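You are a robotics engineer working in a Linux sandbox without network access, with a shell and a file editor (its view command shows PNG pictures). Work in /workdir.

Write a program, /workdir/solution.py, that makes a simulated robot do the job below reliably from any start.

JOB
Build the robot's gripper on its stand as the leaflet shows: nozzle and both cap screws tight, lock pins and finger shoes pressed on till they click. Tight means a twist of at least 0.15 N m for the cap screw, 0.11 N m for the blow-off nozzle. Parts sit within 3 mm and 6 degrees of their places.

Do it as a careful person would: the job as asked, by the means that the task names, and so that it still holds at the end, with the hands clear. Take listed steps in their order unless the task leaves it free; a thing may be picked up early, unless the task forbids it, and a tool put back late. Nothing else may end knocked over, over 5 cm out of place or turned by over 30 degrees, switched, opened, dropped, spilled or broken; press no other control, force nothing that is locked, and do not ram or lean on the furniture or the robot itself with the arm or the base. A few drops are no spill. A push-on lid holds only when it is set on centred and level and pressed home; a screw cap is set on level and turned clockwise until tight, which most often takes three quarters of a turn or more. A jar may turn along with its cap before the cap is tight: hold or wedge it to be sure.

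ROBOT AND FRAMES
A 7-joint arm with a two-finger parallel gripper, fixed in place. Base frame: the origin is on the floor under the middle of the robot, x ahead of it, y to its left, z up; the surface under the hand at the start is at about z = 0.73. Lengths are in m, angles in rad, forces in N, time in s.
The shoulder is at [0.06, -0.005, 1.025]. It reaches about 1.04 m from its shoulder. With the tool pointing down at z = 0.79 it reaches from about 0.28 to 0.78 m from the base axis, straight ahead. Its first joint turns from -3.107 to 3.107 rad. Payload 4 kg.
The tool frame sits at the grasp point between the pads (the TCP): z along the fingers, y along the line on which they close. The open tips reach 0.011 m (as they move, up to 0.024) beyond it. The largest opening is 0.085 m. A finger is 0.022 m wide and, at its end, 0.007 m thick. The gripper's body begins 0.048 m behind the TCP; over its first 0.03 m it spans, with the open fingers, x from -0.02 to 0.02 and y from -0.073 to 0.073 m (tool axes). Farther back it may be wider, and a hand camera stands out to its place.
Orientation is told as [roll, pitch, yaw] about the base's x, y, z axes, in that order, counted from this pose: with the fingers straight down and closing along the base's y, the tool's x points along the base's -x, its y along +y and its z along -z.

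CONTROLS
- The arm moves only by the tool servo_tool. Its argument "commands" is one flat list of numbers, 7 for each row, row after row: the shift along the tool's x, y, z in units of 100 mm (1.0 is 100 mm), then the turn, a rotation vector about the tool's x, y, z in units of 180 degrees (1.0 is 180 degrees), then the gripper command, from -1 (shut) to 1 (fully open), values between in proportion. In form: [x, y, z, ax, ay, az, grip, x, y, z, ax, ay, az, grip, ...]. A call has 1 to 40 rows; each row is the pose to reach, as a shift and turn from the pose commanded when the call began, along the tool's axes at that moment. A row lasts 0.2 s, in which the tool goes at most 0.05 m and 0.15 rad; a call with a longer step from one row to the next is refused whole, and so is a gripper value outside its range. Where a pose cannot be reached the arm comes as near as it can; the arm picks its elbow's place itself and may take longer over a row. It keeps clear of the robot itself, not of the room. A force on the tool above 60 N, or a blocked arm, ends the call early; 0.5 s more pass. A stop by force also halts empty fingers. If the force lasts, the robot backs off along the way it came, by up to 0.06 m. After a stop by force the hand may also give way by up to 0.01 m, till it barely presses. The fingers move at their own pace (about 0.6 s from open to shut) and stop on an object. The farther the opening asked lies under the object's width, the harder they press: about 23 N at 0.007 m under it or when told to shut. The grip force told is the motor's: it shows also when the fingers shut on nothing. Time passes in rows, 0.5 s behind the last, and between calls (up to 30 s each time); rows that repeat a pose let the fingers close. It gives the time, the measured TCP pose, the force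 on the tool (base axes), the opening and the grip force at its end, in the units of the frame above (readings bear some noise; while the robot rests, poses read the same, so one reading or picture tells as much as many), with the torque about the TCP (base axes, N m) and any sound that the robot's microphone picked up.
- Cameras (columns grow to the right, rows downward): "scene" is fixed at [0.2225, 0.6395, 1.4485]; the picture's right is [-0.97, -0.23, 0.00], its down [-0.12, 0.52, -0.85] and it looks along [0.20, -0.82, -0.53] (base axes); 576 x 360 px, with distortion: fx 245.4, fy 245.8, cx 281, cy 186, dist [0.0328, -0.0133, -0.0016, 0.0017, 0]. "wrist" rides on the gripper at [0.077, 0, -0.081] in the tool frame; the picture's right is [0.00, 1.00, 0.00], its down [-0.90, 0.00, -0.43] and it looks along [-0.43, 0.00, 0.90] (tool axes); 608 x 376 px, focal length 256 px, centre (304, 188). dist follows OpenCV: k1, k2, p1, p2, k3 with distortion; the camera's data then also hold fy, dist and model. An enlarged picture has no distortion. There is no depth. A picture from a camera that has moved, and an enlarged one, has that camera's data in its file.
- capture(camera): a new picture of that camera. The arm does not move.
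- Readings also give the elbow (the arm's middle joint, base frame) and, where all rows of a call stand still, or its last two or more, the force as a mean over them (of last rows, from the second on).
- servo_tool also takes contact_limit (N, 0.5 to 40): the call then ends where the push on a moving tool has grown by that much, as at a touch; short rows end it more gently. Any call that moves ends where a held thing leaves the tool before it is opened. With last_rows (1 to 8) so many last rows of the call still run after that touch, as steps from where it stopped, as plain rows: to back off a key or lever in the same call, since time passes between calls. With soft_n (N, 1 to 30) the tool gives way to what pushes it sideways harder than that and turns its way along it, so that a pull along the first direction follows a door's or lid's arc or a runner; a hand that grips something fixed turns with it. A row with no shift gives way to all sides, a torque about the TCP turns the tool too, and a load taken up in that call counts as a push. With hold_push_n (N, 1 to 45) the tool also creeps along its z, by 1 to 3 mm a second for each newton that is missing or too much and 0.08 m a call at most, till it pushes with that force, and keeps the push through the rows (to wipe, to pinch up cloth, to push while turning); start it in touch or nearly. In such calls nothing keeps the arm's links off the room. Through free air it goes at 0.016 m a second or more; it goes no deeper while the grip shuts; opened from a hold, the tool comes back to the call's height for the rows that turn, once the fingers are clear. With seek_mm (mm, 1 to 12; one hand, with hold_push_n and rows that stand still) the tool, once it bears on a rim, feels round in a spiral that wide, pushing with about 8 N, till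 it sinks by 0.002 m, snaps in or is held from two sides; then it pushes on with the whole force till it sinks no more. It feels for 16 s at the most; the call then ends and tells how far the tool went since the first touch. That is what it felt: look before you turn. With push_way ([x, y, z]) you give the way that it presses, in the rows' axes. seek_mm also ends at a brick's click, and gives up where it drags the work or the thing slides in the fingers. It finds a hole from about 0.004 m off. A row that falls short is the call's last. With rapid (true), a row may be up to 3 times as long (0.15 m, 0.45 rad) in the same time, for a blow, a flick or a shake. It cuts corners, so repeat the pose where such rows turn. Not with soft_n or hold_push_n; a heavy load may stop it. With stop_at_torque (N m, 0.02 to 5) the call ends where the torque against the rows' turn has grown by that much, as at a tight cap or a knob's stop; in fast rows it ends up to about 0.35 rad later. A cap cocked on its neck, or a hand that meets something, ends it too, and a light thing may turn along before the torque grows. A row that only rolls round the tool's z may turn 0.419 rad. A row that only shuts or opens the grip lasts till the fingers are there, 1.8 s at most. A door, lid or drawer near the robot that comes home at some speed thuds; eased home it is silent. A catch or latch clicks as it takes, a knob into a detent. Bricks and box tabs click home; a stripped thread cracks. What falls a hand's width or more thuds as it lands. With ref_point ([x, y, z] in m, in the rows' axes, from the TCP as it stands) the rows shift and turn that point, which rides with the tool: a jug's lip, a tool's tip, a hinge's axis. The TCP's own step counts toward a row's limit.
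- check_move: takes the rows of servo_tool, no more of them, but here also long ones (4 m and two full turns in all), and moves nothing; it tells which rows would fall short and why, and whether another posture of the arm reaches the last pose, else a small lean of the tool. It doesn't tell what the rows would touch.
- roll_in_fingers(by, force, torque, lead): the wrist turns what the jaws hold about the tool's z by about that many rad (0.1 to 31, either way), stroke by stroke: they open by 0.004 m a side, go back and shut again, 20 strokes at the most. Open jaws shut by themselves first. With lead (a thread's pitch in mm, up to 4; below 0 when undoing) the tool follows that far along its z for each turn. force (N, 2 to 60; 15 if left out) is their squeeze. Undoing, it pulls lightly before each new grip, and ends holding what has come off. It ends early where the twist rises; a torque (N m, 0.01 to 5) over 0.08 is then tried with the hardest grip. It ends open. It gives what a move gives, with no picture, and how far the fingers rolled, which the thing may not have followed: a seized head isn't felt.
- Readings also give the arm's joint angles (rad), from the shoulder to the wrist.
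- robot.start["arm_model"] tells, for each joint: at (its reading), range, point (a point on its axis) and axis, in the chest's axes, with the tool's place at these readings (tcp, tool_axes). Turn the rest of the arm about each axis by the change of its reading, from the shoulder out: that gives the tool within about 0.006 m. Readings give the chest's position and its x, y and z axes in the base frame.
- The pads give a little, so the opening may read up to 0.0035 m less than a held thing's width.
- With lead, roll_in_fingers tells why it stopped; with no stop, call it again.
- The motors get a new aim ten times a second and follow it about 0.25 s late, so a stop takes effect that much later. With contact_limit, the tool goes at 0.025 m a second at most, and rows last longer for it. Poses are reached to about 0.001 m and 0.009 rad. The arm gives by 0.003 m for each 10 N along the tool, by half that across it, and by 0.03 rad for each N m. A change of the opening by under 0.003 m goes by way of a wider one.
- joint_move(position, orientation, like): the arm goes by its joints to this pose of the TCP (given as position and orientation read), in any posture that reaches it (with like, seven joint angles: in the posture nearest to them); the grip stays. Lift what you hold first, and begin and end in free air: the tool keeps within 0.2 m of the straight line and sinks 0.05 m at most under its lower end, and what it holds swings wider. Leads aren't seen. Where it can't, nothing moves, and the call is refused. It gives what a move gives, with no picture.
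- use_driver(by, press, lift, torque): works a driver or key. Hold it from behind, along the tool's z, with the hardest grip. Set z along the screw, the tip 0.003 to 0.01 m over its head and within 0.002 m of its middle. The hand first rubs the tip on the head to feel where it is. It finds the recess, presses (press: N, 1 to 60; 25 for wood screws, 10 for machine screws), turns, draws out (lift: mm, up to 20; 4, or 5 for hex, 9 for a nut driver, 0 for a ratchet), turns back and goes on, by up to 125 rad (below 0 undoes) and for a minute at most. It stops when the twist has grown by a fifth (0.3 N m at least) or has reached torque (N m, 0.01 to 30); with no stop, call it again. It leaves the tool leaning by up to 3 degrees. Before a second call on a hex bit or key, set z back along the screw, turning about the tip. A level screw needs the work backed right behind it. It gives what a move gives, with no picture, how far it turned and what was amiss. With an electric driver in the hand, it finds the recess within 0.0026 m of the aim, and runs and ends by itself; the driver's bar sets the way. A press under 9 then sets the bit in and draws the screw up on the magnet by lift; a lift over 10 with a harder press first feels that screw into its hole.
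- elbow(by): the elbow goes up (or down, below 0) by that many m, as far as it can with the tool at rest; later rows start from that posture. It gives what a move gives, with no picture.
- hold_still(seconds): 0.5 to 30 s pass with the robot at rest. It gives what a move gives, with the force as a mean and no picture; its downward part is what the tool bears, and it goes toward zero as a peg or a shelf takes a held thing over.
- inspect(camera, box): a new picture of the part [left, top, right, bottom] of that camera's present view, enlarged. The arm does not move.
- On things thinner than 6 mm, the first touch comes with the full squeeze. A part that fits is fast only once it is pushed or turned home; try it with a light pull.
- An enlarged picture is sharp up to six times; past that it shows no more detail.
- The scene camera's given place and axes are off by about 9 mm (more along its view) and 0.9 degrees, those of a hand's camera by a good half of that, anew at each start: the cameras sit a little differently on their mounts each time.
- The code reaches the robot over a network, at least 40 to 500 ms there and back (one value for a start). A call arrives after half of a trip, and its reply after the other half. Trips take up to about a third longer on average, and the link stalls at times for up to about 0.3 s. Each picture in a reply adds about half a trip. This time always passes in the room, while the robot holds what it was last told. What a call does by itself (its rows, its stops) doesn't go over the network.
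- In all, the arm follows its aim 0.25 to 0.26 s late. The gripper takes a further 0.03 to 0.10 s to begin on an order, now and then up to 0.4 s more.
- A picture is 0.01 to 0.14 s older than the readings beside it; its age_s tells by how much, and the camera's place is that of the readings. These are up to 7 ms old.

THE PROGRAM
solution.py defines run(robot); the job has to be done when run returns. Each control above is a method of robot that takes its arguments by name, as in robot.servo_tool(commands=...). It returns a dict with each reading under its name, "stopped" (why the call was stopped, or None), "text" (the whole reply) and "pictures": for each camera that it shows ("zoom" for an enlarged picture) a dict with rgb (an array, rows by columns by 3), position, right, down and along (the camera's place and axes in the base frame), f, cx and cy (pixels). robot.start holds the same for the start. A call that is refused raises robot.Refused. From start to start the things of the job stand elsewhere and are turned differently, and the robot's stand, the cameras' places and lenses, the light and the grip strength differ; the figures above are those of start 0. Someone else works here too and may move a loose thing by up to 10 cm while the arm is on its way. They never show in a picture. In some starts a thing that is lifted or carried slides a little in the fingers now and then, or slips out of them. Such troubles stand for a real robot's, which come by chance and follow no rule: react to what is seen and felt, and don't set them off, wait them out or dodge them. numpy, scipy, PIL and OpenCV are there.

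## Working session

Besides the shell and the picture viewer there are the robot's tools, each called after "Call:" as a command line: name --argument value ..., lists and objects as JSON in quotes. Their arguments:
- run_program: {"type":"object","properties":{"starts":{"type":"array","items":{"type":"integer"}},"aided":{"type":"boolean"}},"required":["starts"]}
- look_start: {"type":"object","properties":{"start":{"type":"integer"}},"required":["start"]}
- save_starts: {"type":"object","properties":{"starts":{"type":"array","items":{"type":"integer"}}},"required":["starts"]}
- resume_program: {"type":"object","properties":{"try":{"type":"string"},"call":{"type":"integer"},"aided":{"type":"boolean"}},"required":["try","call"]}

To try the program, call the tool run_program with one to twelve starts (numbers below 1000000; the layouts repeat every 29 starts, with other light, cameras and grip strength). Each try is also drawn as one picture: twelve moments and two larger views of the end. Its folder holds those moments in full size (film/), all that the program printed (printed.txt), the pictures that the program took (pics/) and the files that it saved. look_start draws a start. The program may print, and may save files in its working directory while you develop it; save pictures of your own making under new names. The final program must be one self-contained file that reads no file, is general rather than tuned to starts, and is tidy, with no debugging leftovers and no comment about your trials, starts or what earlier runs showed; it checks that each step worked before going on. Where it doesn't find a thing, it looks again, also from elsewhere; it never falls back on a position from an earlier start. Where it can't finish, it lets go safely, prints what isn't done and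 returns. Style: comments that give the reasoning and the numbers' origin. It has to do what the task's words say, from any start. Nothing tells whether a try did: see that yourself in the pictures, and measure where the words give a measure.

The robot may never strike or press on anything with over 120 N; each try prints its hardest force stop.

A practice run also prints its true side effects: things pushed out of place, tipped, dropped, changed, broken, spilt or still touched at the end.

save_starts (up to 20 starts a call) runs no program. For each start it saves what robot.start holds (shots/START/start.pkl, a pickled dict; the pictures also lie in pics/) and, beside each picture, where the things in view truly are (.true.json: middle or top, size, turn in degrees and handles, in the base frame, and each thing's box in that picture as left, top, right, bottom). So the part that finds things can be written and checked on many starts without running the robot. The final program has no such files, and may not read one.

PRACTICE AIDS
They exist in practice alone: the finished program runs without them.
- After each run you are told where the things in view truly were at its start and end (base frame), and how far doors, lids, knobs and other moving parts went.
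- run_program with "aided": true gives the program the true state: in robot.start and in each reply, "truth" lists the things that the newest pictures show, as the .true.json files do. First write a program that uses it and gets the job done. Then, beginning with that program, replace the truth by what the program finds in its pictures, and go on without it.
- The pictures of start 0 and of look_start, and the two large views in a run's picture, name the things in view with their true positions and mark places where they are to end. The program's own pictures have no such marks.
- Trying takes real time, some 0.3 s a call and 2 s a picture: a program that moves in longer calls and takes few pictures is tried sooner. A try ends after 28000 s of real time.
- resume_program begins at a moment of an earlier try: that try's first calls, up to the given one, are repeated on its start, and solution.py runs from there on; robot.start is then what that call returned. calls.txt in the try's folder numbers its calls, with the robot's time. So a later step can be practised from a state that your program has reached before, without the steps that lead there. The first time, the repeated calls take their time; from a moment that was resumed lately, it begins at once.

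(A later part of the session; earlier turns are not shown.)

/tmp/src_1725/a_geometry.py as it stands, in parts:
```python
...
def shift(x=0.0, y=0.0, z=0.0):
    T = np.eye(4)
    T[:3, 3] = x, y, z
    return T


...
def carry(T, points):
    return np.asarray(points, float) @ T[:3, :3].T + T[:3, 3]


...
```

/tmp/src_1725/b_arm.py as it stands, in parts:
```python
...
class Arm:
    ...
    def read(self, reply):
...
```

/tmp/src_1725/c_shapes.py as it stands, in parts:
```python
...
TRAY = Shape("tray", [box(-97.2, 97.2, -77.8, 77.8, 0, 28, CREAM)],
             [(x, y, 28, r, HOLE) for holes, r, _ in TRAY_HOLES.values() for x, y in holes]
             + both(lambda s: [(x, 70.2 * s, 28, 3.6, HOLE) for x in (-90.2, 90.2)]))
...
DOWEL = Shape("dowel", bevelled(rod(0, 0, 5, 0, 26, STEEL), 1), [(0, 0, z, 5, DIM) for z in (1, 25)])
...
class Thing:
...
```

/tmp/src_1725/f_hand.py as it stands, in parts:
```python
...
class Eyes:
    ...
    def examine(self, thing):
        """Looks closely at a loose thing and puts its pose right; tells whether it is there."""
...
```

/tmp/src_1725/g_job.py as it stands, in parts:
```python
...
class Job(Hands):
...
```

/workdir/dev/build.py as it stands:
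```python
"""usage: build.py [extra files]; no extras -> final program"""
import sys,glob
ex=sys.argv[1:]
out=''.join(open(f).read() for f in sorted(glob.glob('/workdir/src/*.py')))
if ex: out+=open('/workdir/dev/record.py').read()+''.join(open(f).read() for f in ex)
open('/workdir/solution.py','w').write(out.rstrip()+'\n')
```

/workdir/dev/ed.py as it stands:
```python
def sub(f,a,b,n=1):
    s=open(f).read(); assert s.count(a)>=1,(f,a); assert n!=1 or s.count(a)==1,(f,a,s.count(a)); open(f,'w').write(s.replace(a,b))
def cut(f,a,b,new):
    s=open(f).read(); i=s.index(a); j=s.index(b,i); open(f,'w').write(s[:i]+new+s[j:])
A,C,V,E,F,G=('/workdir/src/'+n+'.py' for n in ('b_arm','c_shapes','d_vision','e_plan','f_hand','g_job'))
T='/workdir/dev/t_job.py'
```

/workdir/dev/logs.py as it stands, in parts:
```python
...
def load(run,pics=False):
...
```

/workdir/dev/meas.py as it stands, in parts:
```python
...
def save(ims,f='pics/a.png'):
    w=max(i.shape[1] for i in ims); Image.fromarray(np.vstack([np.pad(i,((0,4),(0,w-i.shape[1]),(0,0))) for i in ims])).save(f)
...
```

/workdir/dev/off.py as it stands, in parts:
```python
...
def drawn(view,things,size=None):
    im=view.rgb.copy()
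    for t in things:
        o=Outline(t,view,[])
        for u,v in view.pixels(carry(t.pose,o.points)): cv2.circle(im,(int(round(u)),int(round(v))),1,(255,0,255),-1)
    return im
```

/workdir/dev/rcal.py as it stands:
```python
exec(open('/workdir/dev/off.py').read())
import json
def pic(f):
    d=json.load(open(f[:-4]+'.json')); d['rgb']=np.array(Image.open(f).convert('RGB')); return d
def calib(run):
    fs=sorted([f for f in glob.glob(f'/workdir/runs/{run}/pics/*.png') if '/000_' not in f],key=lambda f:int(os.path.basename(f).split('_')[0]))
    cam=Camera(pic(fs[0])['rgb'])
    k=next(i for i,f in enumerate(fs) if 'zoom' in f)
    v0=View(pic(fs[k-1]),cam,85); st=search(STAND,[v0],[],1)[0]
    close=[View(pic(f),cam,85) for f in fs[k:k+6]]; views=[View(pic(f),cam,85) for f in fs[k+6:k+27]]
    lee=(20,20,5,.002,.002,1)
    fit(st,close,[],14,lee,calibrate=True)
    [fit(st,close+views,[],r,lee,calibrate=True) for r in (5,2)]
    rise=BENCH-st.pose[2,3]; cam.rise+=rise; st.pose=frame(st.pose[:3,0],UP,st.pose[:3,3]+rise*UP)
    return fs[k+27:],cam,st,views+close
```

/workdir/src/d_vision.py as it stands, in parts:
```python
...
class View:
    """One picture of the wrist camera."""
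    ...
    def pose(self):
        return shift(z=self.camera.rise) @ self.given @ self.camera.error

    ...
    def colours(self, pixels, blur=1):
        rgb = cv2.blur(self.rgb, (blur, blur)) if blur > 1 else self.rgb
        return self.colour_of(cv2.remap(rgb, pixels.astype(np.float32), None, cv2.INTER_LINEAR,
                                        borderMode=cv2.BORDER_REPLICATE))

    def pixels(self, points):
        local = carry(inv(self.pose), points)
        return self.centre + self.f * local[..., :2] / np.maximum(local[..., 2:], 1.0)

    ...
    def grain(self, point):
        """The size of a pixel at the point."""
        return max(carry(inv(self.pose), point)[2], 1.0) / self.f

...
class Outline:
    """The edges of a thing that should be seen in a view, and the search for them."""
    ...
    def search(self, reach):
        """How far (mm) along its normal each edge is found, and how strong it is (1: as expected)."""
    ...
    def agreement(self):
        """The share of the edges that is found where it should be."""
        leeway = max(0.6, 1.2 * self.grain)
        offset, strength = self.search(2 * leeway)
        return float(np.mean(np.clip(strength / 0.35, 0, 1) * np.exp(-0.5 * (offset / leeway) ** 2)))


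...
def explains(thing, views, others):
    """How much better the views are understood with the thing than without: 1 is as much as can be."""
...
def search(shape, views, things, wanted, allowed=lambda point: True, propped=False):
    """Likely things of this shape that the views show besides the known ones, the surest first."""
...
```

Call:
run_program --starts '[237,305,307,308,309,310,311,312,313,315,316,317]' --aided true

```text
start 237: the program ran to its end; ended at 174 s after 98 calls; force stops 0; side effects: none; picture: runs/035_start237/film.png
truly, at the start (base frame, m): adapter plate middle [0.42, -0.384, 0.737], turned 80.0 degrees; gripper body middle [0.654, -0.285, 0.756], turned -64.0 degrees; steel dowel middle [0.632, 0.05, 0.743], turned 179.0 degrees; jaw sensor middle [0.555, 0.326, 0.751], turned 163.0 degrees; gripper finger middle [0.623, -0.448, 0.758], turned 71.0 degrees; steel dowel middle [0.461, -0.021, 0.743], turned -17.0 degrees; jaw sensor middle [0.477, 0.143, 0.751], turned 70.0 degrees; gripper finger middle [0.485, -0.159, 0.758], turned 122.0 degrees; cap screw middle [0.616, -0.144, 0.753], turned -68.0 degrees; lock pin middle [0.516, -0.049, 0.747], turned 106.0 degrees; finger shoe middle [0.605, 0.215, 0.767], turned 114.0 degrees; cap screw middle [0.471, 0.007, 0.743], turned 86.0 degrees; lock pin middle [0.519, 0.148, 0.747], turned -150.0 degrees; finger shoe middle [0.651, 0.229, 0.767], turned -29.0 degrees; blow-off nozzle middle [0.653, 0.119, 0.788], turned -90.0 degrees; t-handle hex key middle [0.748, -0.285, 0.796], turned -90.0 degrees
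truly, at the end (base frame, m): adapter plate middle [0.42, -0.384, 0.737], turned 80.0 degrees; gripper body middle [0.654, -0.285, 0.756], turned -64.0 degrees; steel dowel middle [0.632, 0.05, 0.743], turned 179.0 degrees; jaw sensor middle [0.555, 0.326, 0.751], turned 163.0 degrees; gripper finger middle [0.623, -0.448, 0.758], turned 71.0 degrees; steel dowel middle [0.461, -0.021, 0.743], turned -17.0 degrees; jaw sensor middle [0.477, 0.143, 0.751], turned 70.0 degrees; gripper finger middle [0.485, -0.159, 0.758], turned 122.0 degrees; lock pin middle [0.516, -0.049, 0.747], turned 106.0 degrees; finger shoe middle [0.605, 0.215, 0.767], turned 114.0 degrees; cap screw middle [0.471, 0.007, 0.743], turned 86.0 degrees; lock pin middle [0.519, 0.148, 0.747], turned -150.0 degrees; finger shoe middle [0.651, 0.229, 0.767], turned -29.0 degrees; blow-off nozzle middle [0.653, 0.119, 0.788], turned -90.0 degrees; t-handle hex key middle [0.748, -0.285, 0.796], turned -90.0 degrees; leaflet middle [0.944, -0.055, 0.863], turned -85.0 degrees
found 15 of 15 by 100 s; missing []
98 calls, cpu 21

start 305: the program ran to its end; ended at 200 s after 104 calls; force stops 0; side effects: none; picture: runs/035_start305/film.png
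truly, at the start (base frame, m): adapter plate middle [0.522, -0.249, 0.737], turned -120.0 degrees; gripper body middle [0.654, -0.251, 0.756], turned -96.0 degrees; jaw sensor middle [0.776, 0.112, 0.751], turned -58.0 degrees; gripper finger middle [0.669, -0.431, 0.758], turned -73.0 degrees; steel dowel middle [0.532, -0.048, 0.743], turned 135.0 degrees; jaw sensor middle [0.604, 0.399, 0.751], turned -176.0 degrees; gripper finger middle [0.879, -0.291, 0.758], turned 45.0 degrees; cap screw middle [0.499, -0.044, 0.743], turned 30.0 degrees; lock pin middle [0.464, 0.276, 0.747], turned -148.0 degrees; finger shoe middle [0.596, 0.242, 0.767], turned -82.0 degrees; cap screw middle [0.639, -0.119, 0.753], turned -119.0 degrees; lock pin middle [0.445, 0.151, 0.747], turned 131.0 degrees; finger shoe middle [0.66, 0.226, 0.767], turned 15.0 degrees; blow-off nozzle middle [0.653, 0.169, 0.788], turned -90.0 degrees
truly, at the end (base frame, m): adapter plate middle [0.522, -0.249, 0.737], turned -120.0 degrees; gripper body middle [0.654, -0.251, 0.756], turned -96.0 degrees; steel dowel middle [0.625, 0.076, 0.753], turned -51.0 degrees; jaw sensor middle [0.776, 0.112, 0.751], turned -58.0 degrees; gripper finger middle [0.669, -0.431, 0.758], turned -73.0 degrees; steel dowel middle [0.532, -0.048, 0.743], turned 135.0 degrees; gripper finger middle [0.879, -0.291, 0.758], turned 45.0 degrees; cap screw middle [0.499, -0.044, 0.743], turned 30.0 degrees; finger shoe middle [0.596, 0.242, 0.767], turned -82.0 degrees; cap screw middle [0.639, -0.119, 0.753], turned -119.0 degrees; finger shoe middle [0.66, 0.226, 0.767], turned 15.0 degrees; blow-off nozzle middle [0.653, 0.169, 0.788], turned -90.0 degrees; leaflet middle [0.926, 0.084, 0.863], turned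 -97.0 degrees; t-handle hex key middle [0.748, -0.235, 0.796], turned -90.0 degrees
found 15 of 15 by 110 s; missing []
104 calls, cpu 19

start 307: the program ran to its end; ended at 181 s after 104 calls; force stops 0; side effects: none; picture: runs/035_start307/film.png
truly, at the start (base frame, m): adapter plate middle [0.424, -0.052, 0.737], turned 2.0 degrees; gripper body middle [0.651, -0.22, 0.756], turned -86.0 degrees; steel dowel middle [0.582, 0.41, 0.743], turned -8.0 degrees; jaw sensor middle [0.7, 0.276, 0.751], turned -133.0 degrees; gripper finger middle [0.753, 0.094, 0.758], turned -31.0 degrees; steel dowel middle [0.582, -0.002, 0.753], turned -12.0 degrees; jaw sensor middle [0.644, 0.147, 0.751], turned -156.0 degrees; gripper finger middle [0.565, -0.36, 0.758], turned -19.0 degrees; cap screw middle [0.684, 0.08, 0.743], turned 17.0 degrees; lock pin middle [0.515, 0.232, 0.747], turned 68.0 degrees; finger shoe middle [0.648, 0.304, 0.767], turned 36.0 degrees; cap screw middle [0.5, 0.014, 0.743], turned 72.0 degrees; lock pin middle [0.542, 0.394, 0.747], turned -12.0 degrees; finger shoe middle [0.602, 0.202, 0.767], turned -125.0 degrees; blow-off nozzle middle [0.653, 0.219, 0.788], turned -90.0 degrees; t-handle hex key middle [0.748, -0.185, 0.796], turned -90.0 degrees
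truly, at the end (base frame, m): adapter plate middle [0.424, -0.052, 0.737], turned 2.0 degrees; gripper body middle [0.651, -0.22, 0.756], turned -86.0 degrees; steel dowel middle [0.582, 0.41, 0.743], turned -8.0 degrees; jaw sensor middle [0.7, 0.276, 0.751], turned -133.0 degrees; steel dowel middle [0.582, -0.002, 0.753], turned -12.0 degrees; gripper finger middle [0.565, -0.36, 0.758], turned -19.0 degrees; lock pin middle [0.515, 0.232, 0.747], turned 68.0 degrees; finger shoe middle [0.648, 0.304, 0.767], turned 36.0 degrees; cap screw middle [0.5, 0.014, 0.743], turned 72.0 degrees; lock pin middle [0.542, 0.394, 0.747], turned -12.0 degrees; tablet computer middle [0.9, 0.495, 0.734], turned -84.0 degrees
found 15 of 15 by 114 s; missing []
104 calls, cpu 21

start 308: the program ran to its end; ended at 188 s after 98 calls; force stops 0; side effects: none; picture: runs/035_start308/film.png
truly, at the start (base frame, m): adapter plate middle [0.384, -0.221, 0.737], turned 60.0 degrees; gripper body middle [0.674, -0.383, 0.756], turned 98.0 degrees; steel dowel middle [0.751, 0.085, 0.743], turned -7.0 degrees; jaw sensor middle [0.536, 0.374, 0.751], turned -62.0 degrees; gripper finger middle [0.591, -0.374, 0.758], turned -10.0 degrees; steel dowel middle [0.594, 0.357, 0.743], turned -166.0 degrees; jaw sensor middle [0.775, -0.099, 0.751], turned 80.0 degrees; gripper finger middle [0.653, -0.211, 0.758], turned -20.0 degrees; cap screw middle [0.483, -0.074, 0.743], turned -108.0 degrees; lock pin middle [0.749, 0.044, 0.747], turned -15.0 degrees; finger shoe middle [0.646, 0.228, 0.767], turned 90.0 degrees; cap screw middle [0.481, 0.191, 0.743], turned -87.0 degrees; lock pin middle [0.577, 0.132, 0.756], turned -154.0 degrees; finger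 shoe middle [0.572, 0.283, 0.767], turned -112.0 degrees; blow-off nozzle middle [0.653, 0.169, 0.788], turned -90.0 degrees; t-handle hex key middle [0.748, -0.235, 0.796], turned -90.0 degrees
truly, at the end (base frame, m): adapter plate middle [0.384, -0.221, 0.737], turned 60.0 degrees; gripper body middle [0.674, -0.383, 0.756], turned 98.0 degrees; steel dowel middle [0.751, 0.085, 0.743], turned -7.0 degrees; jaw sensor middle [0.536, 0.374, 0.751], turned -62.0 degrees; gripper finger middle [0.591, -0.374, 0.758], turned -10.0 degrees; steel dowel middle [0.594, 0.357, 0.743], turned -166.0 degrees; gripper finger middle [0.653, -0.211, 0.758], turned -20.0 degrees; lock pin middle [0.749, 0.044, 0.747], turned -15.0 degrees; finger shoe middle [0.646, 0.228, 0.767], turned 90.0 degrees; cap screw middle [0.481, 0.191, 0.743], turned -87.0 degrees; lock pin middle [0.577, 0.132, 0.756], turned -154.0 degrees; finger shoe middle [0.572, 0.283, 0.767], turned -112.0 degrees; blow-off nozzle middle [0.653, 0.169, 0.788], turned -90.0 degrees; leaflet middle [0.921, 0.025, 0.863], turned -95.0 degrees
found 15 of 15 by 111 s; missing []
weak dowel [-362.  -20.   13.] 0.47 err [ 2.  0. -0.] tilt 0/0
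98 calls, cpu 23

start 309: the program ran to its end; ended at 188 s after 102 calls; force stops 0; side effects: none; picture: runs/035_start309/film.png
truly, at the start (base frame, m): adapter plate middle [0.404, -0.072, 0.737], turned -16.0 degrees; gripper body middle [0.579, -0.429, 0.756], turned -31.0 degrees; steel dowel middle [0.57, 0.056, 0.753], turned 40.0 degrees; jaw sensor middle [0.708, 0.105, 0.751], turned -58.0 degrees; gripper finger middle [0.431, -0.227, 0.758], turned 170.0 degrees; steel dowel middle [0.601, 0.128, 0.753], turned 124.0 degrees; jaw sensor middle [0.721, 0.26, 0.751], turned -53.0 degrees; gripper finger middle [0.621, -0.215, 0.758], turned 107.0 degrees; cap screw middle [0.57, 0.026, 0.753], turned -140.0 degrees; lock pin middle [0.46, 0.025, 0.747], turned -177.0 degrees; finger shoe middle [0.613, 0.317, 0.767], turned 161.0 degrees; cap screw middle [0.715, 0.218, 0.743], turned 106.0 degrees; lock pin middle [0.695, -0.011, 0.747], turned -67.0 degrees; finger shoe middle [0.655, 0.321, 0.767], turned -170.0 degrees; blow-off nozzle middle [0.653, 0.219, 0.788], turned -90.0 degrees; t-handle hex key middle [0.748, -0.185, 0.796], turned -90.0 degrees
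truly, at the end (base frame, m): adapter plate middle [0.404, -0.072, 0.737], turned -16.0 degrees; gripper body middle [0.579, -0.429, 0.756], turned -31.0 degrees; steel dowel middle [0.57, 0.056, 0.753], turned 40.0 degrees; jaw sensor middle [0.708, 0.105, 0.751], turned -58.0 degrees; gripper finger middle [0.431, -0.227, 0.758], turned 170.0 degrees; steel dowel middle [0.601, 0.128, 0.753], turned 124.0 degrees; jaw sensor middle [0.721, 0.26, 0.751], turned -53.0 degrees; gripper finger middle [0.621, -0.215, 0.758], turned 107.0 degrees; cap screw middle [0.57, 0.026, 0.753], turned -140.0 degrees; lock pin middle [0.46, 0.025, 0.747], turned -177.0 degrees; finger shoe middle [0.613, 0.317, 0.767], turned 161.0 degrees; cap screw middle [0.715, 0.218, 0.743], turned 106.0 degrees; lock pin middle [0.695, -0.011, 0.747], turned -67.0 degrees; finger shoe middle [0.655, 0.321, 0.767], turned -170.0 degrees; blow-off nozzle middle [0.653, 0.219, 0.788], turned -90.0 degrees; t-handle hex key middle [0.748, -0.185, 0.796], turned -90.0 degrees
found 15 of 15 by 106 s; missing []
102 calls, cpu 20

start 310: the program ran to its end; ended at 332 s after 158 calls; force stops 0; side effects: none; picture: runs/035_start310/film.png
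truly, at the start (base frame, m): adapter plate middle [0.339, -0.299, 0.737], turned 47.0 degrees; gripper body middle [0.13, -0.722, 0.756], turned 144.0 degrees; steel dowel middle [0.507, -0.411, 0.753], turned -63.0 degrees; jaw sensor middle [0.467, -0.396, 0.761], turned 179.0 degrees; gripper finger middle [0.22, -0.673, 0.758], turned 149.0 degrees; jaw sensor middle [0.331, -0.247, 0.751], turned 37.0 degrees; gripper finger middle [0.438, -0.588, 0.758], turned 94.0 degrees; cap screw middle [0.579, -0.135, 0.743], turned -164.0 degrees; lock pin middle [0.489, -0.242, 0.747], turned 34.0 degrees; finger shoe middle [0.534, -0.277, 0.767], turned 135.0 degrees; cap screw middle [0.452, -0.297, 0.743], turned 152.0 degrees; lock pin middle [0.738, -0.374, 0.747], turned 82.0 degrees; finger shoe middle [0.616, -0.26, 0.767], turned 110.0 degrees; blow-off nozzle middle [0.581, -0.342, 0.788], turned -135.0 degrees
truly, at the end (base frame, m): adapter plate middle [0.339, -0.299, 0.737], turned 47.0 degrees; gripper body middle [0.13, -0.722, 0.756], turned 144.0 degrees; steel dowel middle [0.507, -0.411, 0.753], turned -63.0 degrees; jaw sensor middle [0.467, -0.396, 0.761], turned 179.0 degrees; gripper finger middle [0.22, -0.673, 0.758], turned 149.0 degrees; jaw sensor middle [0.331, -0.247, 0.751], turned 37.0 degrees; gripper finger middle [0.438, -0.588, 0.758], turned 94.0 degrees; cap screw middle [0.579, -0.135, 0.743], turned -164.0 degrees; lock pin middle [0.489, -0.242, 0.747], turned 34.0 degrees; finger shoe middle [0.534, -0.277, 0.767], turned 135.0 degrees; lock pin middle [0.738, -0.374, 0.747], turned 82.0 degrees; finger shoe middle [0.616, -0.26, 0.767], turned 110.0 degrees; blow-off nozzle middle [0.581, -0.342, 0.788], turned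 -135.0 degrees; tablet computer middle [0.951, -0.321, 0.734], turned -129.0 degrees
^^^^^^
  File "solution.py", line 1394, in go
    arrived = arm.follow(poses + [T, T], opening)
  File "solution.py", line 2224, in g
    if after: after(r, *a, **k)
              ~~~~~^^^^^^^^^^^^
  File "solution.py", line 2264, in stroke
    if REC.t > OPT.get('cap', 2700): raise RuntimeError('time cap')
                                     ^^^^^^^^^^^^^^^^^^^^^^^^^^^^^^
RuntimeError: time cap

158 calls, cpu 71

start 311: the program ran to its end; ended at 266 s after 150 calls; force stops 0; side effects: none; picture: runs/035_start311/film.png
truly, at the start (base frame, m): adapter plate middle [0.39, -0.21, 0.737], turned -144.0 degrees; gripper body middle [0.637, -0.408, 0.756], turned -80.0 degrees; steel dowel middle [0.497, 0.114, 0.743], turned -51.0 degrees; jaw sensor middle [0.51, -0.014, 0.751], turned -2.0 degrees; gripper finger middle [0.786, -0.19, 0.758], turned 66.0 degrees; jaw sensor middle [0.507, 0.084, 0.751], turned 80.0 degrees; gripper finger middle [0.903, -0.452, 0.758], turned -172.0 degrees; cap screw middle [0.711, -0.191, 0.743], turned 64.0 degrees; lock pin middle [0.691, 0.309, 0.747], turned -173.0 degrees; finger shoe middle [0.606, 0.207, 0.767], turned 99.0 degrees; cap screw middle [0.632, -0.183, 0.753], turned -122.0 degrees; lock pin middle [0.588, 0.025, 0.747], turned -13.0 degrees; finger shoe middle [0.604, 0.104, 0.767], turned 134.0 degrees; blow-off nozzle middle [0.653, 0.069, 0.788], turned -90.0 degrees
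truly, at the end (base frame, m): adapter plate middle [0.39, -0.21, 0.737], turned -144.0 degrees; gripper body middle [0.637, -0.408, 0.756], turned -80.0 degrees; jaw sensor middle [0.51, -0.014, 0.751], turned -2.0 degrees; gripper finger middle [0.786, -0.19, 0.758], turned 66.0 degrees; steel dowel middle [0.626, -0.056, 0.753], turned 91.0 degrees; gripper finger middle [0.903, -0.452, 0.758], turned -172.0 degrees; cap screw middle [0.711, -0.191, 0.743], turned 64.0 degrees; lock pin middle [0.691, 0.309, 0.747], turned -173.0 degrees; finger shoe middle [0.606, 0.207, 0.767], turned 99.0 degrees; cap screw middle [0.632, -0.183, 0.753], turned -122.0 degrees; finger shoe middle [0.604, 0.104, 0.767], turned 134.0 degrees; blow-off nozzle middle [0.653, 0.069, 0.788], turned -90.0 degrees; t-handle hex key middle [0.748, -0.335, 0.796], turned -90.0 degrees; leaflet middle [0.941, -0.177, 0.863], turned -86.0 degrees
found 15 of 15 by 190 s; missing []
weak dowel [-219. -118.   13.] 0.34 err [ 0.3 -0.6  0. ] tilt 0/0
150 calls, cpu 36

start 312: the program ran to its end; ended at 200 s after 109 calls; force stops 0; side effects: none; picture: runs/035_start312/film.png
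truly, at the start (base frame, m): adapter plate middle [0.439, -0.344, 0.737], turned 91.0 degrees; gripper body middle [0.707, -0.351, 0.756], turned -58.0 degrees; steel dowel middle [0.74, 0.265, 0.743], turned 60.0 degrees; jaw sensor middle [0.514, 0.301, 0.751], turned -106.0 degrees; gripper finger middle [0.432, -0.052, 0.758], turned 117.0 degrees; steel dowel middle [0.616, 0.422, 0.743], turned -25.0 degrees; jaw sensor middle [0.714, 0.318, 0.738], turned 112.0 degrees; gripper finger middle [0.544, -0.104, 0.758], turned 0.0 degrees; lock pin middle [0.698, 0.006, 0.747], turned -7.0 degrees; finger shoe middle [0.553, 0.258, 0.767], turned 145.0 degrees; cap screw middle [0.53, 0.171, 0.743], turned 28.0 degrees; lock pin middle [0.502, 0.085, 0.747], turned 129.0 degrees; finger shoe middle [0.613, 0.242, 0.767], turned 110.0 degrees; blow-off nozzle middle [0.653, 0.219, 0.788], turned -90.0 degrees
truly, at the end (base frame, m): adapter plate middle [0.439, -0.344, 0.737], turned 91.0 degrees; gripper body middle [0.707, -0.351, 0.756], turned -58.0 degrees; jaw sensor middle [0.514, 0.301, 0.751], turned -106.0 degrees; gripper finger middle [0.432, -0.052, 0.758], turned 117.0 degrees; steel dowel middle [0.616, 0.422, 0.743], turned -25.0 degrees; jaw sensor middle [0.714, 0.318, 0.738], turned 112.0 degrees; gripper finger middle [0.544, -0.104, 0.758], turned 0.0 degrees; lock pin middle [0.698, 0.006, 0.747], turned -7.0 degrees; finger shoe middle [0.553, 0.258, 0.767], turned 145.0 degrees; lock pin middle [0.502, 0.085, 0.747], turned 129.0 degrees; finger shoe middle [0.613, 0.242, 0.767], turned 110.0 degrees; blow-off nozzle middle [0.653, 0.219, 0.788], turned -90.0 degrees; tablet computer middle [0.9, 0.495, 0.734], turned -84.0 degrees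; leaflet middle [0.953, 0.163, 0.863], turned -94.0 degrees
found 15 of 15 by 127 s; missing []
109 calls, cpu 21

start 313: the program ran to its end; ended at 197 s after 104 calls; force stops 0; side effects: none; picture: runs/035_start313/film.png
truly, at the start (base frame, m): adapter plate middle [0.473, -0.045, 0.737], turned -77.0 degrees; gripper body middle [0.616, -0.259, 0.756], turned -32.0 degrees; steel dowel middle [0.727, 0.307, 0.743], turned 156.0 degrees; jaw sensor middle [0.53, 0.025, 0.751], turned -136.0 degrees; gripper finger middle [0.713, -0.408, 0.758], turned 170.0 degrees; steel dowel middle [0.719, 0.25, 0.743], turned -27.0 degrees; jaw sensor middle [0.486, 0.195, 0.751], turned 6.0 degrees; gripper finger middle [0.477, -0.417, 0.758], turned -41.0 degrees; cap screw middle [0.457, -0.009, 0.757], turned 110.0 degrees; lock pin middle [0.486, 0.097, 0.747], turned -145.0 degrees; finger shoe middle [0.61, 0.283, 0.767], turned 105.0 degrees; cap screw middle [0.773, -0.014, 0.743], turned -20.0 degrees; lock pin middle [0.724, 0.159, 0.747], turned 92.0 degrees; finger shoe middle [0.557, 0.221, 0.767], turned -163.0 degrees; blow-off nozzle middle [0.653, 0.219, 0.788], turned -90.0 degrees; t-handle hex key middle [0.748, -0.185, 0.796], turned -90.0 degrees
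truly, at the end (base frame, m): adapter plate middle [0.473, -0.045, 0.737], turned -77.0 degrees; gripper body middle [0.55, -0.286, 0.756], turned -29.0 degrees; steel dowel middle [0.727, 0.307, 0.743], turned 156.0 degrees; jaw sensor middle [0.53, 0.025, 0.751], turned -136.0 degrees; gripper finger middle [0.713, -0.408, 0.758], turned 170.0 degrees; steel dowel middle [0.719, 0.25, 0.743], turned -27.0 degrees; jaw sensor middle [0.486, 0.195, 0.751], turned 6.0 degrees; gripper finger middle [0.477, -0.417, 0.758], turned -41.0 degrees; cap screw middle [0.457, -0.009, 0.757], turned 110.0 degrees; lock pin middle [0.486, 0.097, 0.747], turned -145.0 degrees; finger shoe middle [0.61, 0.283, 0.767], turned 105.0 degrees; lock pin middle [0.724, 0.159, 0.747], turned 92.0 degrees; finger shoe middle [0.557, 0.221, 0.767], turned -163.0 degrees; blow-off nozzle middle [0.653, 0.219, 0.788], turned -90.0 degrees; leaflet middle [0.903, 0.104, 0.863], turned -90.0 degrees; tablet computer middle [0.9, 0.495, 0.734], turned -84.0 degrees
found 15 of 15 by 128 s; missing []
weak dowel [-205.  103.   13.] 0.46 err [-1.7  0.1  0. ] tilt 1/0
weak dowel [-262.  111.   13.] 0.44 err [-1.4  0.1  0.1] tilt 1/0
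104 calls, cpu 28

start 315: the program ran to its end; ended at 194 s after 104 calls; force stops 0; side effects: none; picture: runs/035_start315/film.png
truly, at the start (base frame, m): adapter plate middle [0.546, -0.375, 0.737], turned 81.0 degrees; gripper body middle [0.667, -0.166, 0.756], turned -107.0 degrees; steel dowel middle [0.739, 0.162, 0.743], turned -71.0 degrees; jaw sensor middle [0.526, 0.087, 0.751], turned 23.0 degrees; gripper finger middle [0.558, -0.15, 0.758], turned -143.0 degrees; steel dowel middle [0.527, -0.009, 0.743], turned -3.0 degrees; jaw sensor middle [0.63, 0.152, 0.751], turned 28.0 degrees; gripper finger middle [0.764, -0.273, 0.758], turned -70.0 degrees; cap screw middle [0.614, 0.099, 0.745], turned 46.0 degrees; lock pin middle [0.71, 0.05, 0.747], turned 169.0 degrees; finger shoe middle [0.642, 0.328, 0.767], turned -61.0 degrees; cap screw middle [0.58, -0.099, 0.743], turned 154.0 degrees; lock pin middle [0.73, 0.199, 0.747], turned 138.0 degrees; finger shoe middle [0.589, 0.269, 0.767], turned 148.0 degrees; blow-off nozzle middle [0.653, 0.219, 0.788], turned -90.0 degrees; t-handle hex key middle [0.748, -0.185, 0.796], turned -90.0 degrees
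truly, at the end (base frame, m): adapter plate middle [0.546, -0.375, 0.737], turned 81.0 degrees; gripper body middle [0.667, -0.166, 0.756], turned -107.0 degrees; steel dowel middle [0.739, 0.162, 0.743], turned -71.0 degrees; jaw sensor middle [0.526, 0.087, 0.751], turned 23.0 degrees; gripper finger middle [0.558, -0.15, 0.758], turned -143.0 degrees; steel dowel middle [0.527, -0.009, 0.743], turned -3.0 degrees; jaw sensor middle [0.63, 0.152, 0.751], turned 28.0 degrees; gripper finger middle [0.764, -0.273, 0.758], turned -70.0 degrees; cap screw middle [0.614, 0.099, 0.745], turned 46.0 degrees; lock pin middle [0.71, 0.05, 0.747], turned 169.0 degrees; finger shoe middle [0.642, 0.328, 0.767], turned -61.0 degrees; cap screw middle [0.58, -0.099, 0.743], turned 154.0 degrees; lock pin middle [0.73, 0.199, 0.747], turned 138.0 degrees; finger shoe middle [0.589, 0.269, 0.767], turned 148.0 degrees; blow-off nozzle middle [0.653, 0.219, 0.788], turned -90.0 degrees; leaflet middle [0.932, 0.153, 0.863], turned -93.0 degrees
found 15 of 15 by 113 s; missing []
104 calls, cpu 21

start 316: the program ran to its end; ended at 167 s after 98 calls; force stops 0; side effects: none; picture: runs/035_start316/film.png
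truly, at the start (base frame, m): adapter plate middle [0.593, -0.293, 0.737], turned -165.0 degrees; gripper body middle [0.711, -0.061, 0.758], turned -66.0 degrees; steel dowel middle [0.527, 0.041, 0.743], turned -26.0 degrees; jaw sensor middle [0.523, -0.045, 0.751], turned 123.0 degrees; gripper finger middle [0.602, -0.405, 0.758], turned -177.0 degrees; steel dowel middle [0.537, 0.088, 0.743], turned 143.0 degrees; jaw sensor middle [0.724, 0.274, 0.751], turned -124.0 degrees; gripper finger middle [0.742, -0.365, 0.758], turned -178.0 degrees; cap screw middle [0.479, 0.209, 0.743], turned -105.0 degrees; lock pin middle [0.512, 0.287, 0.747], turned 117.0 degrees; finger shoe middle [0.64, 0.26, 0.767], turned -68.0 degrees; cap screw middle [0.486, -0.008, 0.743], turned -131.0 degrees; lock pin middle [0.4, 0.286, 0.747], turned -172.0 degrees; finger shoe middle [0.607, 0.214, 0.767], turned -77.0 degrees; blow-off nozzle middle [0.653, 0.169, 0.788], turned -90.0 degrees
truly, at the end (base frame, m): adapter plate middle [0.593, -0.293, 0.737], turned -165.0 degrees; gripper body middle [0.742, -0.125, 0.756], turned -67.0 degrees; steel dowel middle [0.527, 0.041, 0.743], turned -26.0 degrees; jaw sensor middle [0.523, -0.045, 0.751], turned 123.0 degrees; gripper finger middle [0.602, -0.405, 0.758], turned -177.0 degrees; steel dowel middle [0.537, 0.088, 0.743], turned 143.0 degrees; jaw sensor middle [0.724, 0.274, 0.751], turned -124.0 degrees; gripper finger middle [0.742, -0.365, 0.758], turned -178.0 degrees; cap screw middle [0.479, 0.209, 0.743], turned -105.0 degrees; lock pin middle [0.512, 0.287, 0.747], turned 117.0 degrees; finger shoe middle [0.64, 0.26, 0.767], turned -68.0 degrees; cap screw middle [0.486, -0.008, 0.743], turned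 -131.0 degrees; lock pin middle [0.4, 0.286, 0.747], turned -172.0 degrees; finger shoe middle [0.607, 0.214, 0.767], turned -77.0 degrees; blow-off nozzle middle [0.653, 0.169, 0.788], turned -90.0 degrees; t-handle hex key middle [0.748, -0.235, 0.796], turned -90.0 degrees
found 15 of 15 by 96 s; missing []
98 calls, cpu 19

start 317: the program ran to its end; ended at 205 s after 112 calls; force stops 0; side effects: none; picture: runs/035_start317/film.png
truly, at the start (base frame, m): adapter plate middle [0.488, -0.235, 0.737], turned -83.0 degrees; gripper body middle [0.692, -0.029, 0.758], turned -97.0 degrees; steel dowel middle [0.589, 0.388, 0.743], turned -140.0 degrees; jaw sensor middle [0.482, 0.272, 0.738], turned -99.0 degrees; gripper finger middle [0.641, -0.443, 0.758], turned -35.0 degrees; steel dowel middle [0.459, 0.218, 0.743], turned -75.0 degrees; jaw sensor middle [0.694, 0.199, 0.751], turned -151.0 degrees; gripper finger middle [0.493, 0.01, 0.758], turned 63.0 degrees; cap screw middle [0.596, -0.089, 0.753], turned 134.0 degrees; lock pin middle [0.409, 0.091, 0.747], turned 7.0 degrees; finger shoe middle [0.617, 0.264, 0.767], turned -100.0 degrees; cap screw middle [0.493, -0.104, 0.743], turned 6.0 degrees; lock pin middle [0.542, -0.026, 0.747], turned -92.0 degrees; finger shoe middle [0.651, 0.203, 0.767], turned -85.0 degrees; blow-off nozzle middle [0.653, 0.169, 0.788], turned -90.0 degrees
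truly, at the end (base frame, m): adapter plate middle [0.488, -0.235, 0.737], turned -83.0 degrees; gripper body middle [0.692, -0.029, 0.758], turned -97.0 degrees; steel dowel middle [0.589, 0.388, 0.743], turned -140.0 degrees; jaw sensor middle [0.482, 0.272, 0.738], turned -99.0 degrees; gripper finger middle [0.641, -0.443, 0.758], turned -35.0 degrees; steel dowel middle [0.459, 0.218, 0.743], turned -75.0 degrees; jaw sensor middle [0.694, 0.199, 0.751], turned -151.0 degrees; gripper finger middle [0.493, 0.01, 0.758], turned 63.0 degrees; lock pin middle [0.409, 0.091, 0.747], turned 7.0 degrees; finger shoe middle [0.617, 0.264, 0.767], turned -100.0 degrees; finger shoe middle [0.651, 0.203, 0.767], turned -85.0 degrees; blow-off nozzle middle [0.653, 0.169, 0.788], turned -90.0 degrees
found 15 of 15 by 126 s; missing []
112 calls, cpu 26
```

```bash
cd /workdir && python3 dev/build.py
```

```text
(no output)
```

```bash
cd /workdir && grep "discover\|TROUBLE" runs/035_start310/trace.txt | tail -9 | cut -c1-130; cat > dev/r10.py <<'E'
exec(open('/workdir/dev/rcal.py').read())
from PIL import ImageDraw
W=Image.new('RGB',(1520,470)); k=0
for run,p in (('035_start308',(594,357)),('035_start311',(497,114)),('035_start313',(727,307)),('035_start313',(719,250))):
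    fs,cam,st,views=calib(run); things=[st]+search(TRAY,views,[st],1)[:1]; close=[]
    for f in fs:
        if json.load(open(f[:-4]+'.json'))['f']<700: continue
        v=View(pic(f),cam,85); s=Thing(DOWEL,shift(*p,730))
        if v.grain(s.middle)<0.25 and np.linalg.norm(v.pixels(s.middle)-v.size/2)<70: close.append(v)
    vs=close[-2:]; job=Job.__new__(Job); job.stand=st; job.close_views=lambda t:vs
    s=Thing(DOWEL,shift(*p,730)); job.things=things+[s]; r=job.examine(s)
    print(run,r,s.pose[:3,3]-(*p,730),round(s.belief,2),'edges',[round(Outline(s,x,things).agreement(),2) for x in vs],'expl',[round(float(explains(s,[x],things)),2) for x in vs],[x.colours(x.pixels(carry(s.pose,[(0,0,26)]))[None])[0,0] for x in vs])
    for v in vs:
        im=Image.fromarray(drawn(v,[s])); im.thumbnail((380,235)); W.paste(im,(k%4*380,k//4*235)); k+=1
W.save('/workdir/pics/r2.png')
E
python3 dev/r10.py; grep -n "STEEL\|VAGUE" src/c_shapes.py
```

```text
[67 116s cpu7]  discover gripper body [414. -13.  27.] b0.73
[67 116s cpu8]  discover nozzle [-174.   38.   59.] b0.91
[67 116s cpu9]  discover finger shoe [-256.    4.   38.] b0.72 [-187.  -41.   38.] b0.66
[67 116s cpu11]  discover jaw sensor [-55.  -5.  32.] b0.60 [ -65. -207.   22.] b0.56
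[73 135s cpu13]  discover lock pin [-263.  172.   18.] b0.61 [-179.  -98.   18.] b0.95
[73 135s cpu15]  discover finger [102. 110.  28.] b0.78 [315.  17.  28.] b0.76
[77 154s cpu25]  discover cap screw [-319. -110.   13.] b0.53 [-115.  -85.   13.] b0.83
[81 175s cpu42]  discover dowel [-73.  34.  23.] b0.80
[139 296s cpu70]  discover dowel
035_start308 True [ 1.98  0.04 -0.  ] 0.47 edges [0.2, 0.65] expl [0.56, 0.58] [array([0.  , 0.  , 0.45], dtype=float32), array([0.  , 0.  , 0.43], dtype=float32)]
035_start311 False [ 0.2  -0.59  0.  ] 0.35 edges [0.27, 0.39] expl [0.73, 0.43] [array([ 0.  , -0.02,  0.73], dtype=float32), array([ 0.  , -0.07,  0.42], dtype=float32)]
035_start313 True [-1.18  0.27  0.11] 0.44 edges [0.31, 0.52] expl [0.76, 0.54] [array([0.02, 0.01, 0.98], dtype=float32), array([ 0.02, -0.04,  0.57], dtype=float32)]
035_start313 True [-1.6   0.18  0.02] 0.46 edges [0.32, 0.54] expl [0.75, 0.54] [array([0.  , 0.  , 0.94], dtype=float32), array([ 0.03, -0.03,  0.69], dtype=float32)]
6: STEEL, HAND) = range(18)
7:VAGUE = (MIRROR, DIM, SHEEN)
146:        material = np.select([material != STEEL, rise > 0.9, ~curved], [material, BRIGHT, MIRROR],
161:              [box(-89, 119, -54, 54, 0, 10, SLATE), rod(0, 0, 40, 10, 40, STEEL), rod(0, 0, 9.6, 40, 50, STEEL),
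162:               rod(-24, 0, 3, 40, 48, STEEL), box(-18, 48, -51.5, -42, 10, 10.1, MIRROR)]         # the last is lettering
163:              + both(lambda s: [rod(x, 18 * s, 7, 10, 40, STEEL) for x in (-68, 97.5)]),
178:KEY = Shape("hex key", [rod(0, 0, 3.2, 0, 84, STEEL), rod(0, 0, 5.2, 84, 94, GREEN), rod(0, 0, 6.6, 94, 104, GREEN),
184:             [box(-52, 52, -22, 22, 0, 39, STEEL), box(-14, 14, -9, 9, 39, 40.5, BLACK)]
185:             + both(lambda s: [box(52 * s, 78 * s, -13.5, 13.5, 0, 8, STEEL), rod(21 * s, 0, 3, 46, 53, STEEL),
191:FINGER = Shape("finger", [box(-19, 19, -12, 12, 0, 12, STEEL), box(-19, -7, -12, 12, 12, 44, STEEL),
192:                          box(-17, -9, -8, 8, 44, 56, STEEL)], [(9, 0, 12, 4, HOLE)])
193:DOWEL = Shape("dowel", bevelled(rod(0, 0, 5, 0, 26, STEEL), 1), [(0, 0, z, 5, DIM) for z in (1, 25)])
199:PIN = Shape("lock pin", [rod(0, 0, 3, 0, 18, STEEL), *bevelled(rod(0, 0, 8, 18, 35, RED), 1.2)])
```

View /workdir/pics/r2.png

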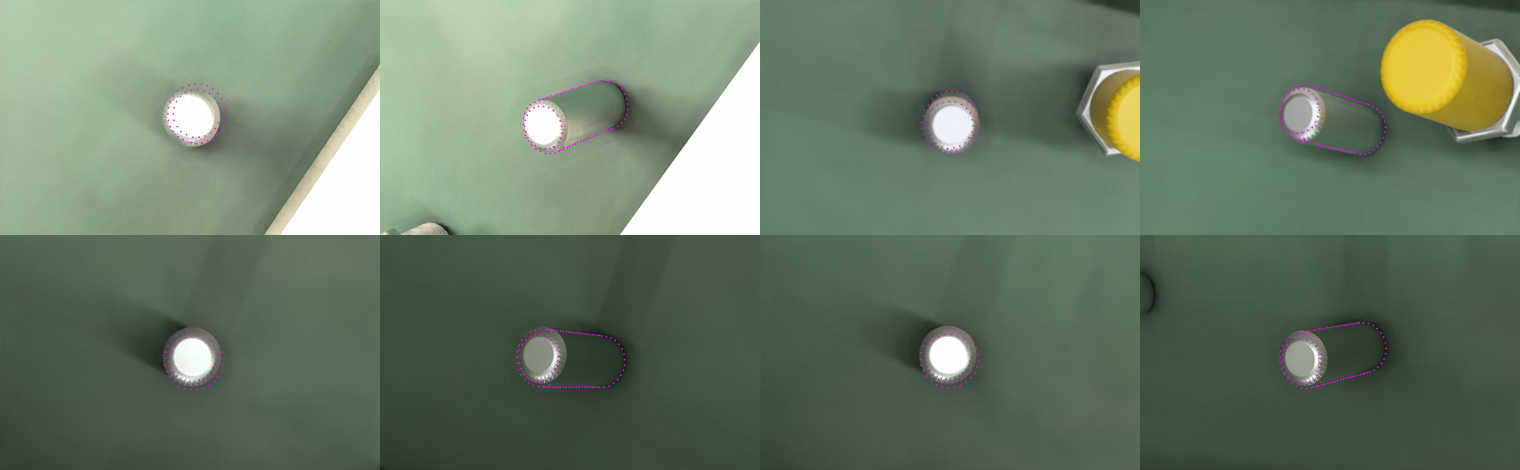

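```bash
cd /workdir; grep -n "belief > 0.35" -B25 -A5 src/f_hand.py; grep -n "belief" src/*.py
```

```text
214-        _, thing.belief, thing.pose = max(tries, key=lambda t: t[0])
215-
216-    def measure_at_rest(self, thing, views, others):
217-        """Fits a loose thing. What is under it tells its height better than the views do, unless it is propped up."""
218-        self.measure(thing, views, others)
219-        resting_thing = Thing(thing.shape, supported(thing, others), thing.placed)
220-        sunk = (resting_thing.pose - thing.pose)[2, 3]
221-        self.measure(resting_thing, views, others, rise=0.05)
222-        handicap = 0.7 if abs(sunk) < 2.5 or (sunk > 0 and thing.upright) else 1
223-        if impossible(thing, others) or resting_thing.belief > thing.belief * handicap:
224-            thing.pose, thing.belief = resting_thing.pose, resting_thing.belief * (not impossible(resting_thing, others))
225-
226-    def examine(self, thing):
227-        """Looks closely at a loose thing and puts its pose right; tells whether it is there."""
228-        others = self.others(thing)
229-        for _ in range(2):
230-            aim, views = thing.middle, self.close_views(thing)
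231-            self.measure_at_rest(thing, views, others)
232-            for rival in search(thing.shape, views, others, 1, propped=True)[:1] if thing.belief < 0.6 else ():
233-                if np.linalg.norm(rival.middle - thing.middle) < 40:
234-                    self.measure_at_rest(rival, views, others)
235-                    if rival.belief > thing.belief:
236-                        thing.pose, thing.belief = alike(rival.pose, thing), rival.belief
237-            if np.linalg.norm(thing.middle - aim) < 12:     # else the views may have cut it off
238-                break
239:        if thing.shape is SHOE and thing.belief > 0.35:
240-            self.find_hollow(thing, views)
241:        return thing.belief > 0.35
242-
243-    def find_hollow(self, shoe, views):
244-        """A shoe is nearly a cube: finds which side it rests on, and by a look at one end, which end is its foot."""
245-        for rival in [Thing(SHOE, shoe.pose @ pivot(SHOE.middle, axis * PI / 2)) for axis in np.eye(3)]:
246-            self.measure_at_rest(rival, views, self.others(shoe))
src/c_shapes.py:205:        self.shape, self.pose, self.belief, self.placed = shape, pose, 1.0, placed
src/d_vision.py:278:def belief(thing, views, others, reach, **options):
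src/d_vision.py:314:SURE, LIKELY = 0.5, 0.2         # beliefs: true finds mostly score over 0.6, look-alikes under 0.3
src/d_vision.py:410:        sure = [thing for thing in found if thing.belief > SURE]
src/d_vision.py:421:            thing.belief = belief(thing, best_views(thing, views), things + sure, 3 + shape.radius / 8,
src/d_vision.py:424:            if thing.belief > max([LIKELY] + [rival.belief for rival in rivals]):
src/d_vision.py:428:    return sorted(found, key=lambda f: -f.belief)
src/d_vision.py:438:    leaflet.belief = fit(leaflet, views, things, 25, leeway=(40, 40, 0.2, 0.002, 0.002, 1))
src/f_hand.py:100:            if found and found[0].belief > 0.4:
src/f_hand.py:165:                if thing.belief > SURE and thing.upright and gap(resting_pose, thing.pose)[0] < 4:
src/f_hand.py:170:                                              or thing.belief > 0.65):
src/f_hand.py:210:            score = belief(trial, views, others, reach, leeway=(20, 20, rise, tilt, tilt, 1))
src/f_hand.py:214:        _, thing.belief, thing.pose = max(tries, key=lambda t: t[0])
src/f_hand.py:223:        if impossible(thing, others) or resting_thing.belief > thing.belief * handicap:
src/f_hand.py:224:            thing.pose, thing.belief = resting_thing.pose, resting_thing.belief * (not impossible(resting_thing, others))
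src/f_hand.py:232:            for rival in search(thing.shape, views, others, 1, propped=True)[:1] if thing.belief < 0.6 else ():
src/f_hand.py:235:                    if rival.belief > thing.belief:
src/f_hand.py:236:                        thing.pose, thing.belief = alike(rival.pose, thing), rival.belief
src/f_hand.py:239:        if thing.shape is SHOE and thing.belief > 0.35:
src/f_hand.py:241:        return thing.belief > 0.35
src/f_hand.py:247:            if rival.belief > shoe.belief + 0.05:
src/f_hand.py:248:                shoe.pose, shoe.belief = rival.pose, rival.belief
src/g_job.py:74:        part = max(parts, key=lambda t: t.belief + t.upright)
src/g_job.py:90:            if seen.belief > 0.3 and offset < 2.5 * slack and angle < 0.09 * slack:
src/g_job.py:132:            if screw.belief < 0.3:
```

```bash
cd /workdir; cat > /tmp/e.py <<'EOF'
exec(open('/workdir/dev/ed.py').read())
sub(F,"""        return thing.belief > 0.35
""","""        return thing.belief > (0.3 if thing.shape is DOWEL else 0.35)   # a dowel mirrors the mat: faint edges
""")
EOF
python3 /tmp/e.py; grep -n "DOWEL =" src/*.py; python3 dev/build.py; timeout 150 python3 dev/mock.py 3 | tail -5; python3 dev/build.py; grep -n "truth\|open(\|pickle\|imwrite\|\.save(" solution.py; wc solution.py
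```

```text
src/c_shapes.py:193:DOWEL = Shape("dowel", bevelled(rod(0, 0, 5, 0, 26, STEEL), 1), [(0, 0, z, 5, DIM) for z in (1, 25)])
547 calls, cpu 75
  2170  15499 117891 solution.py
```

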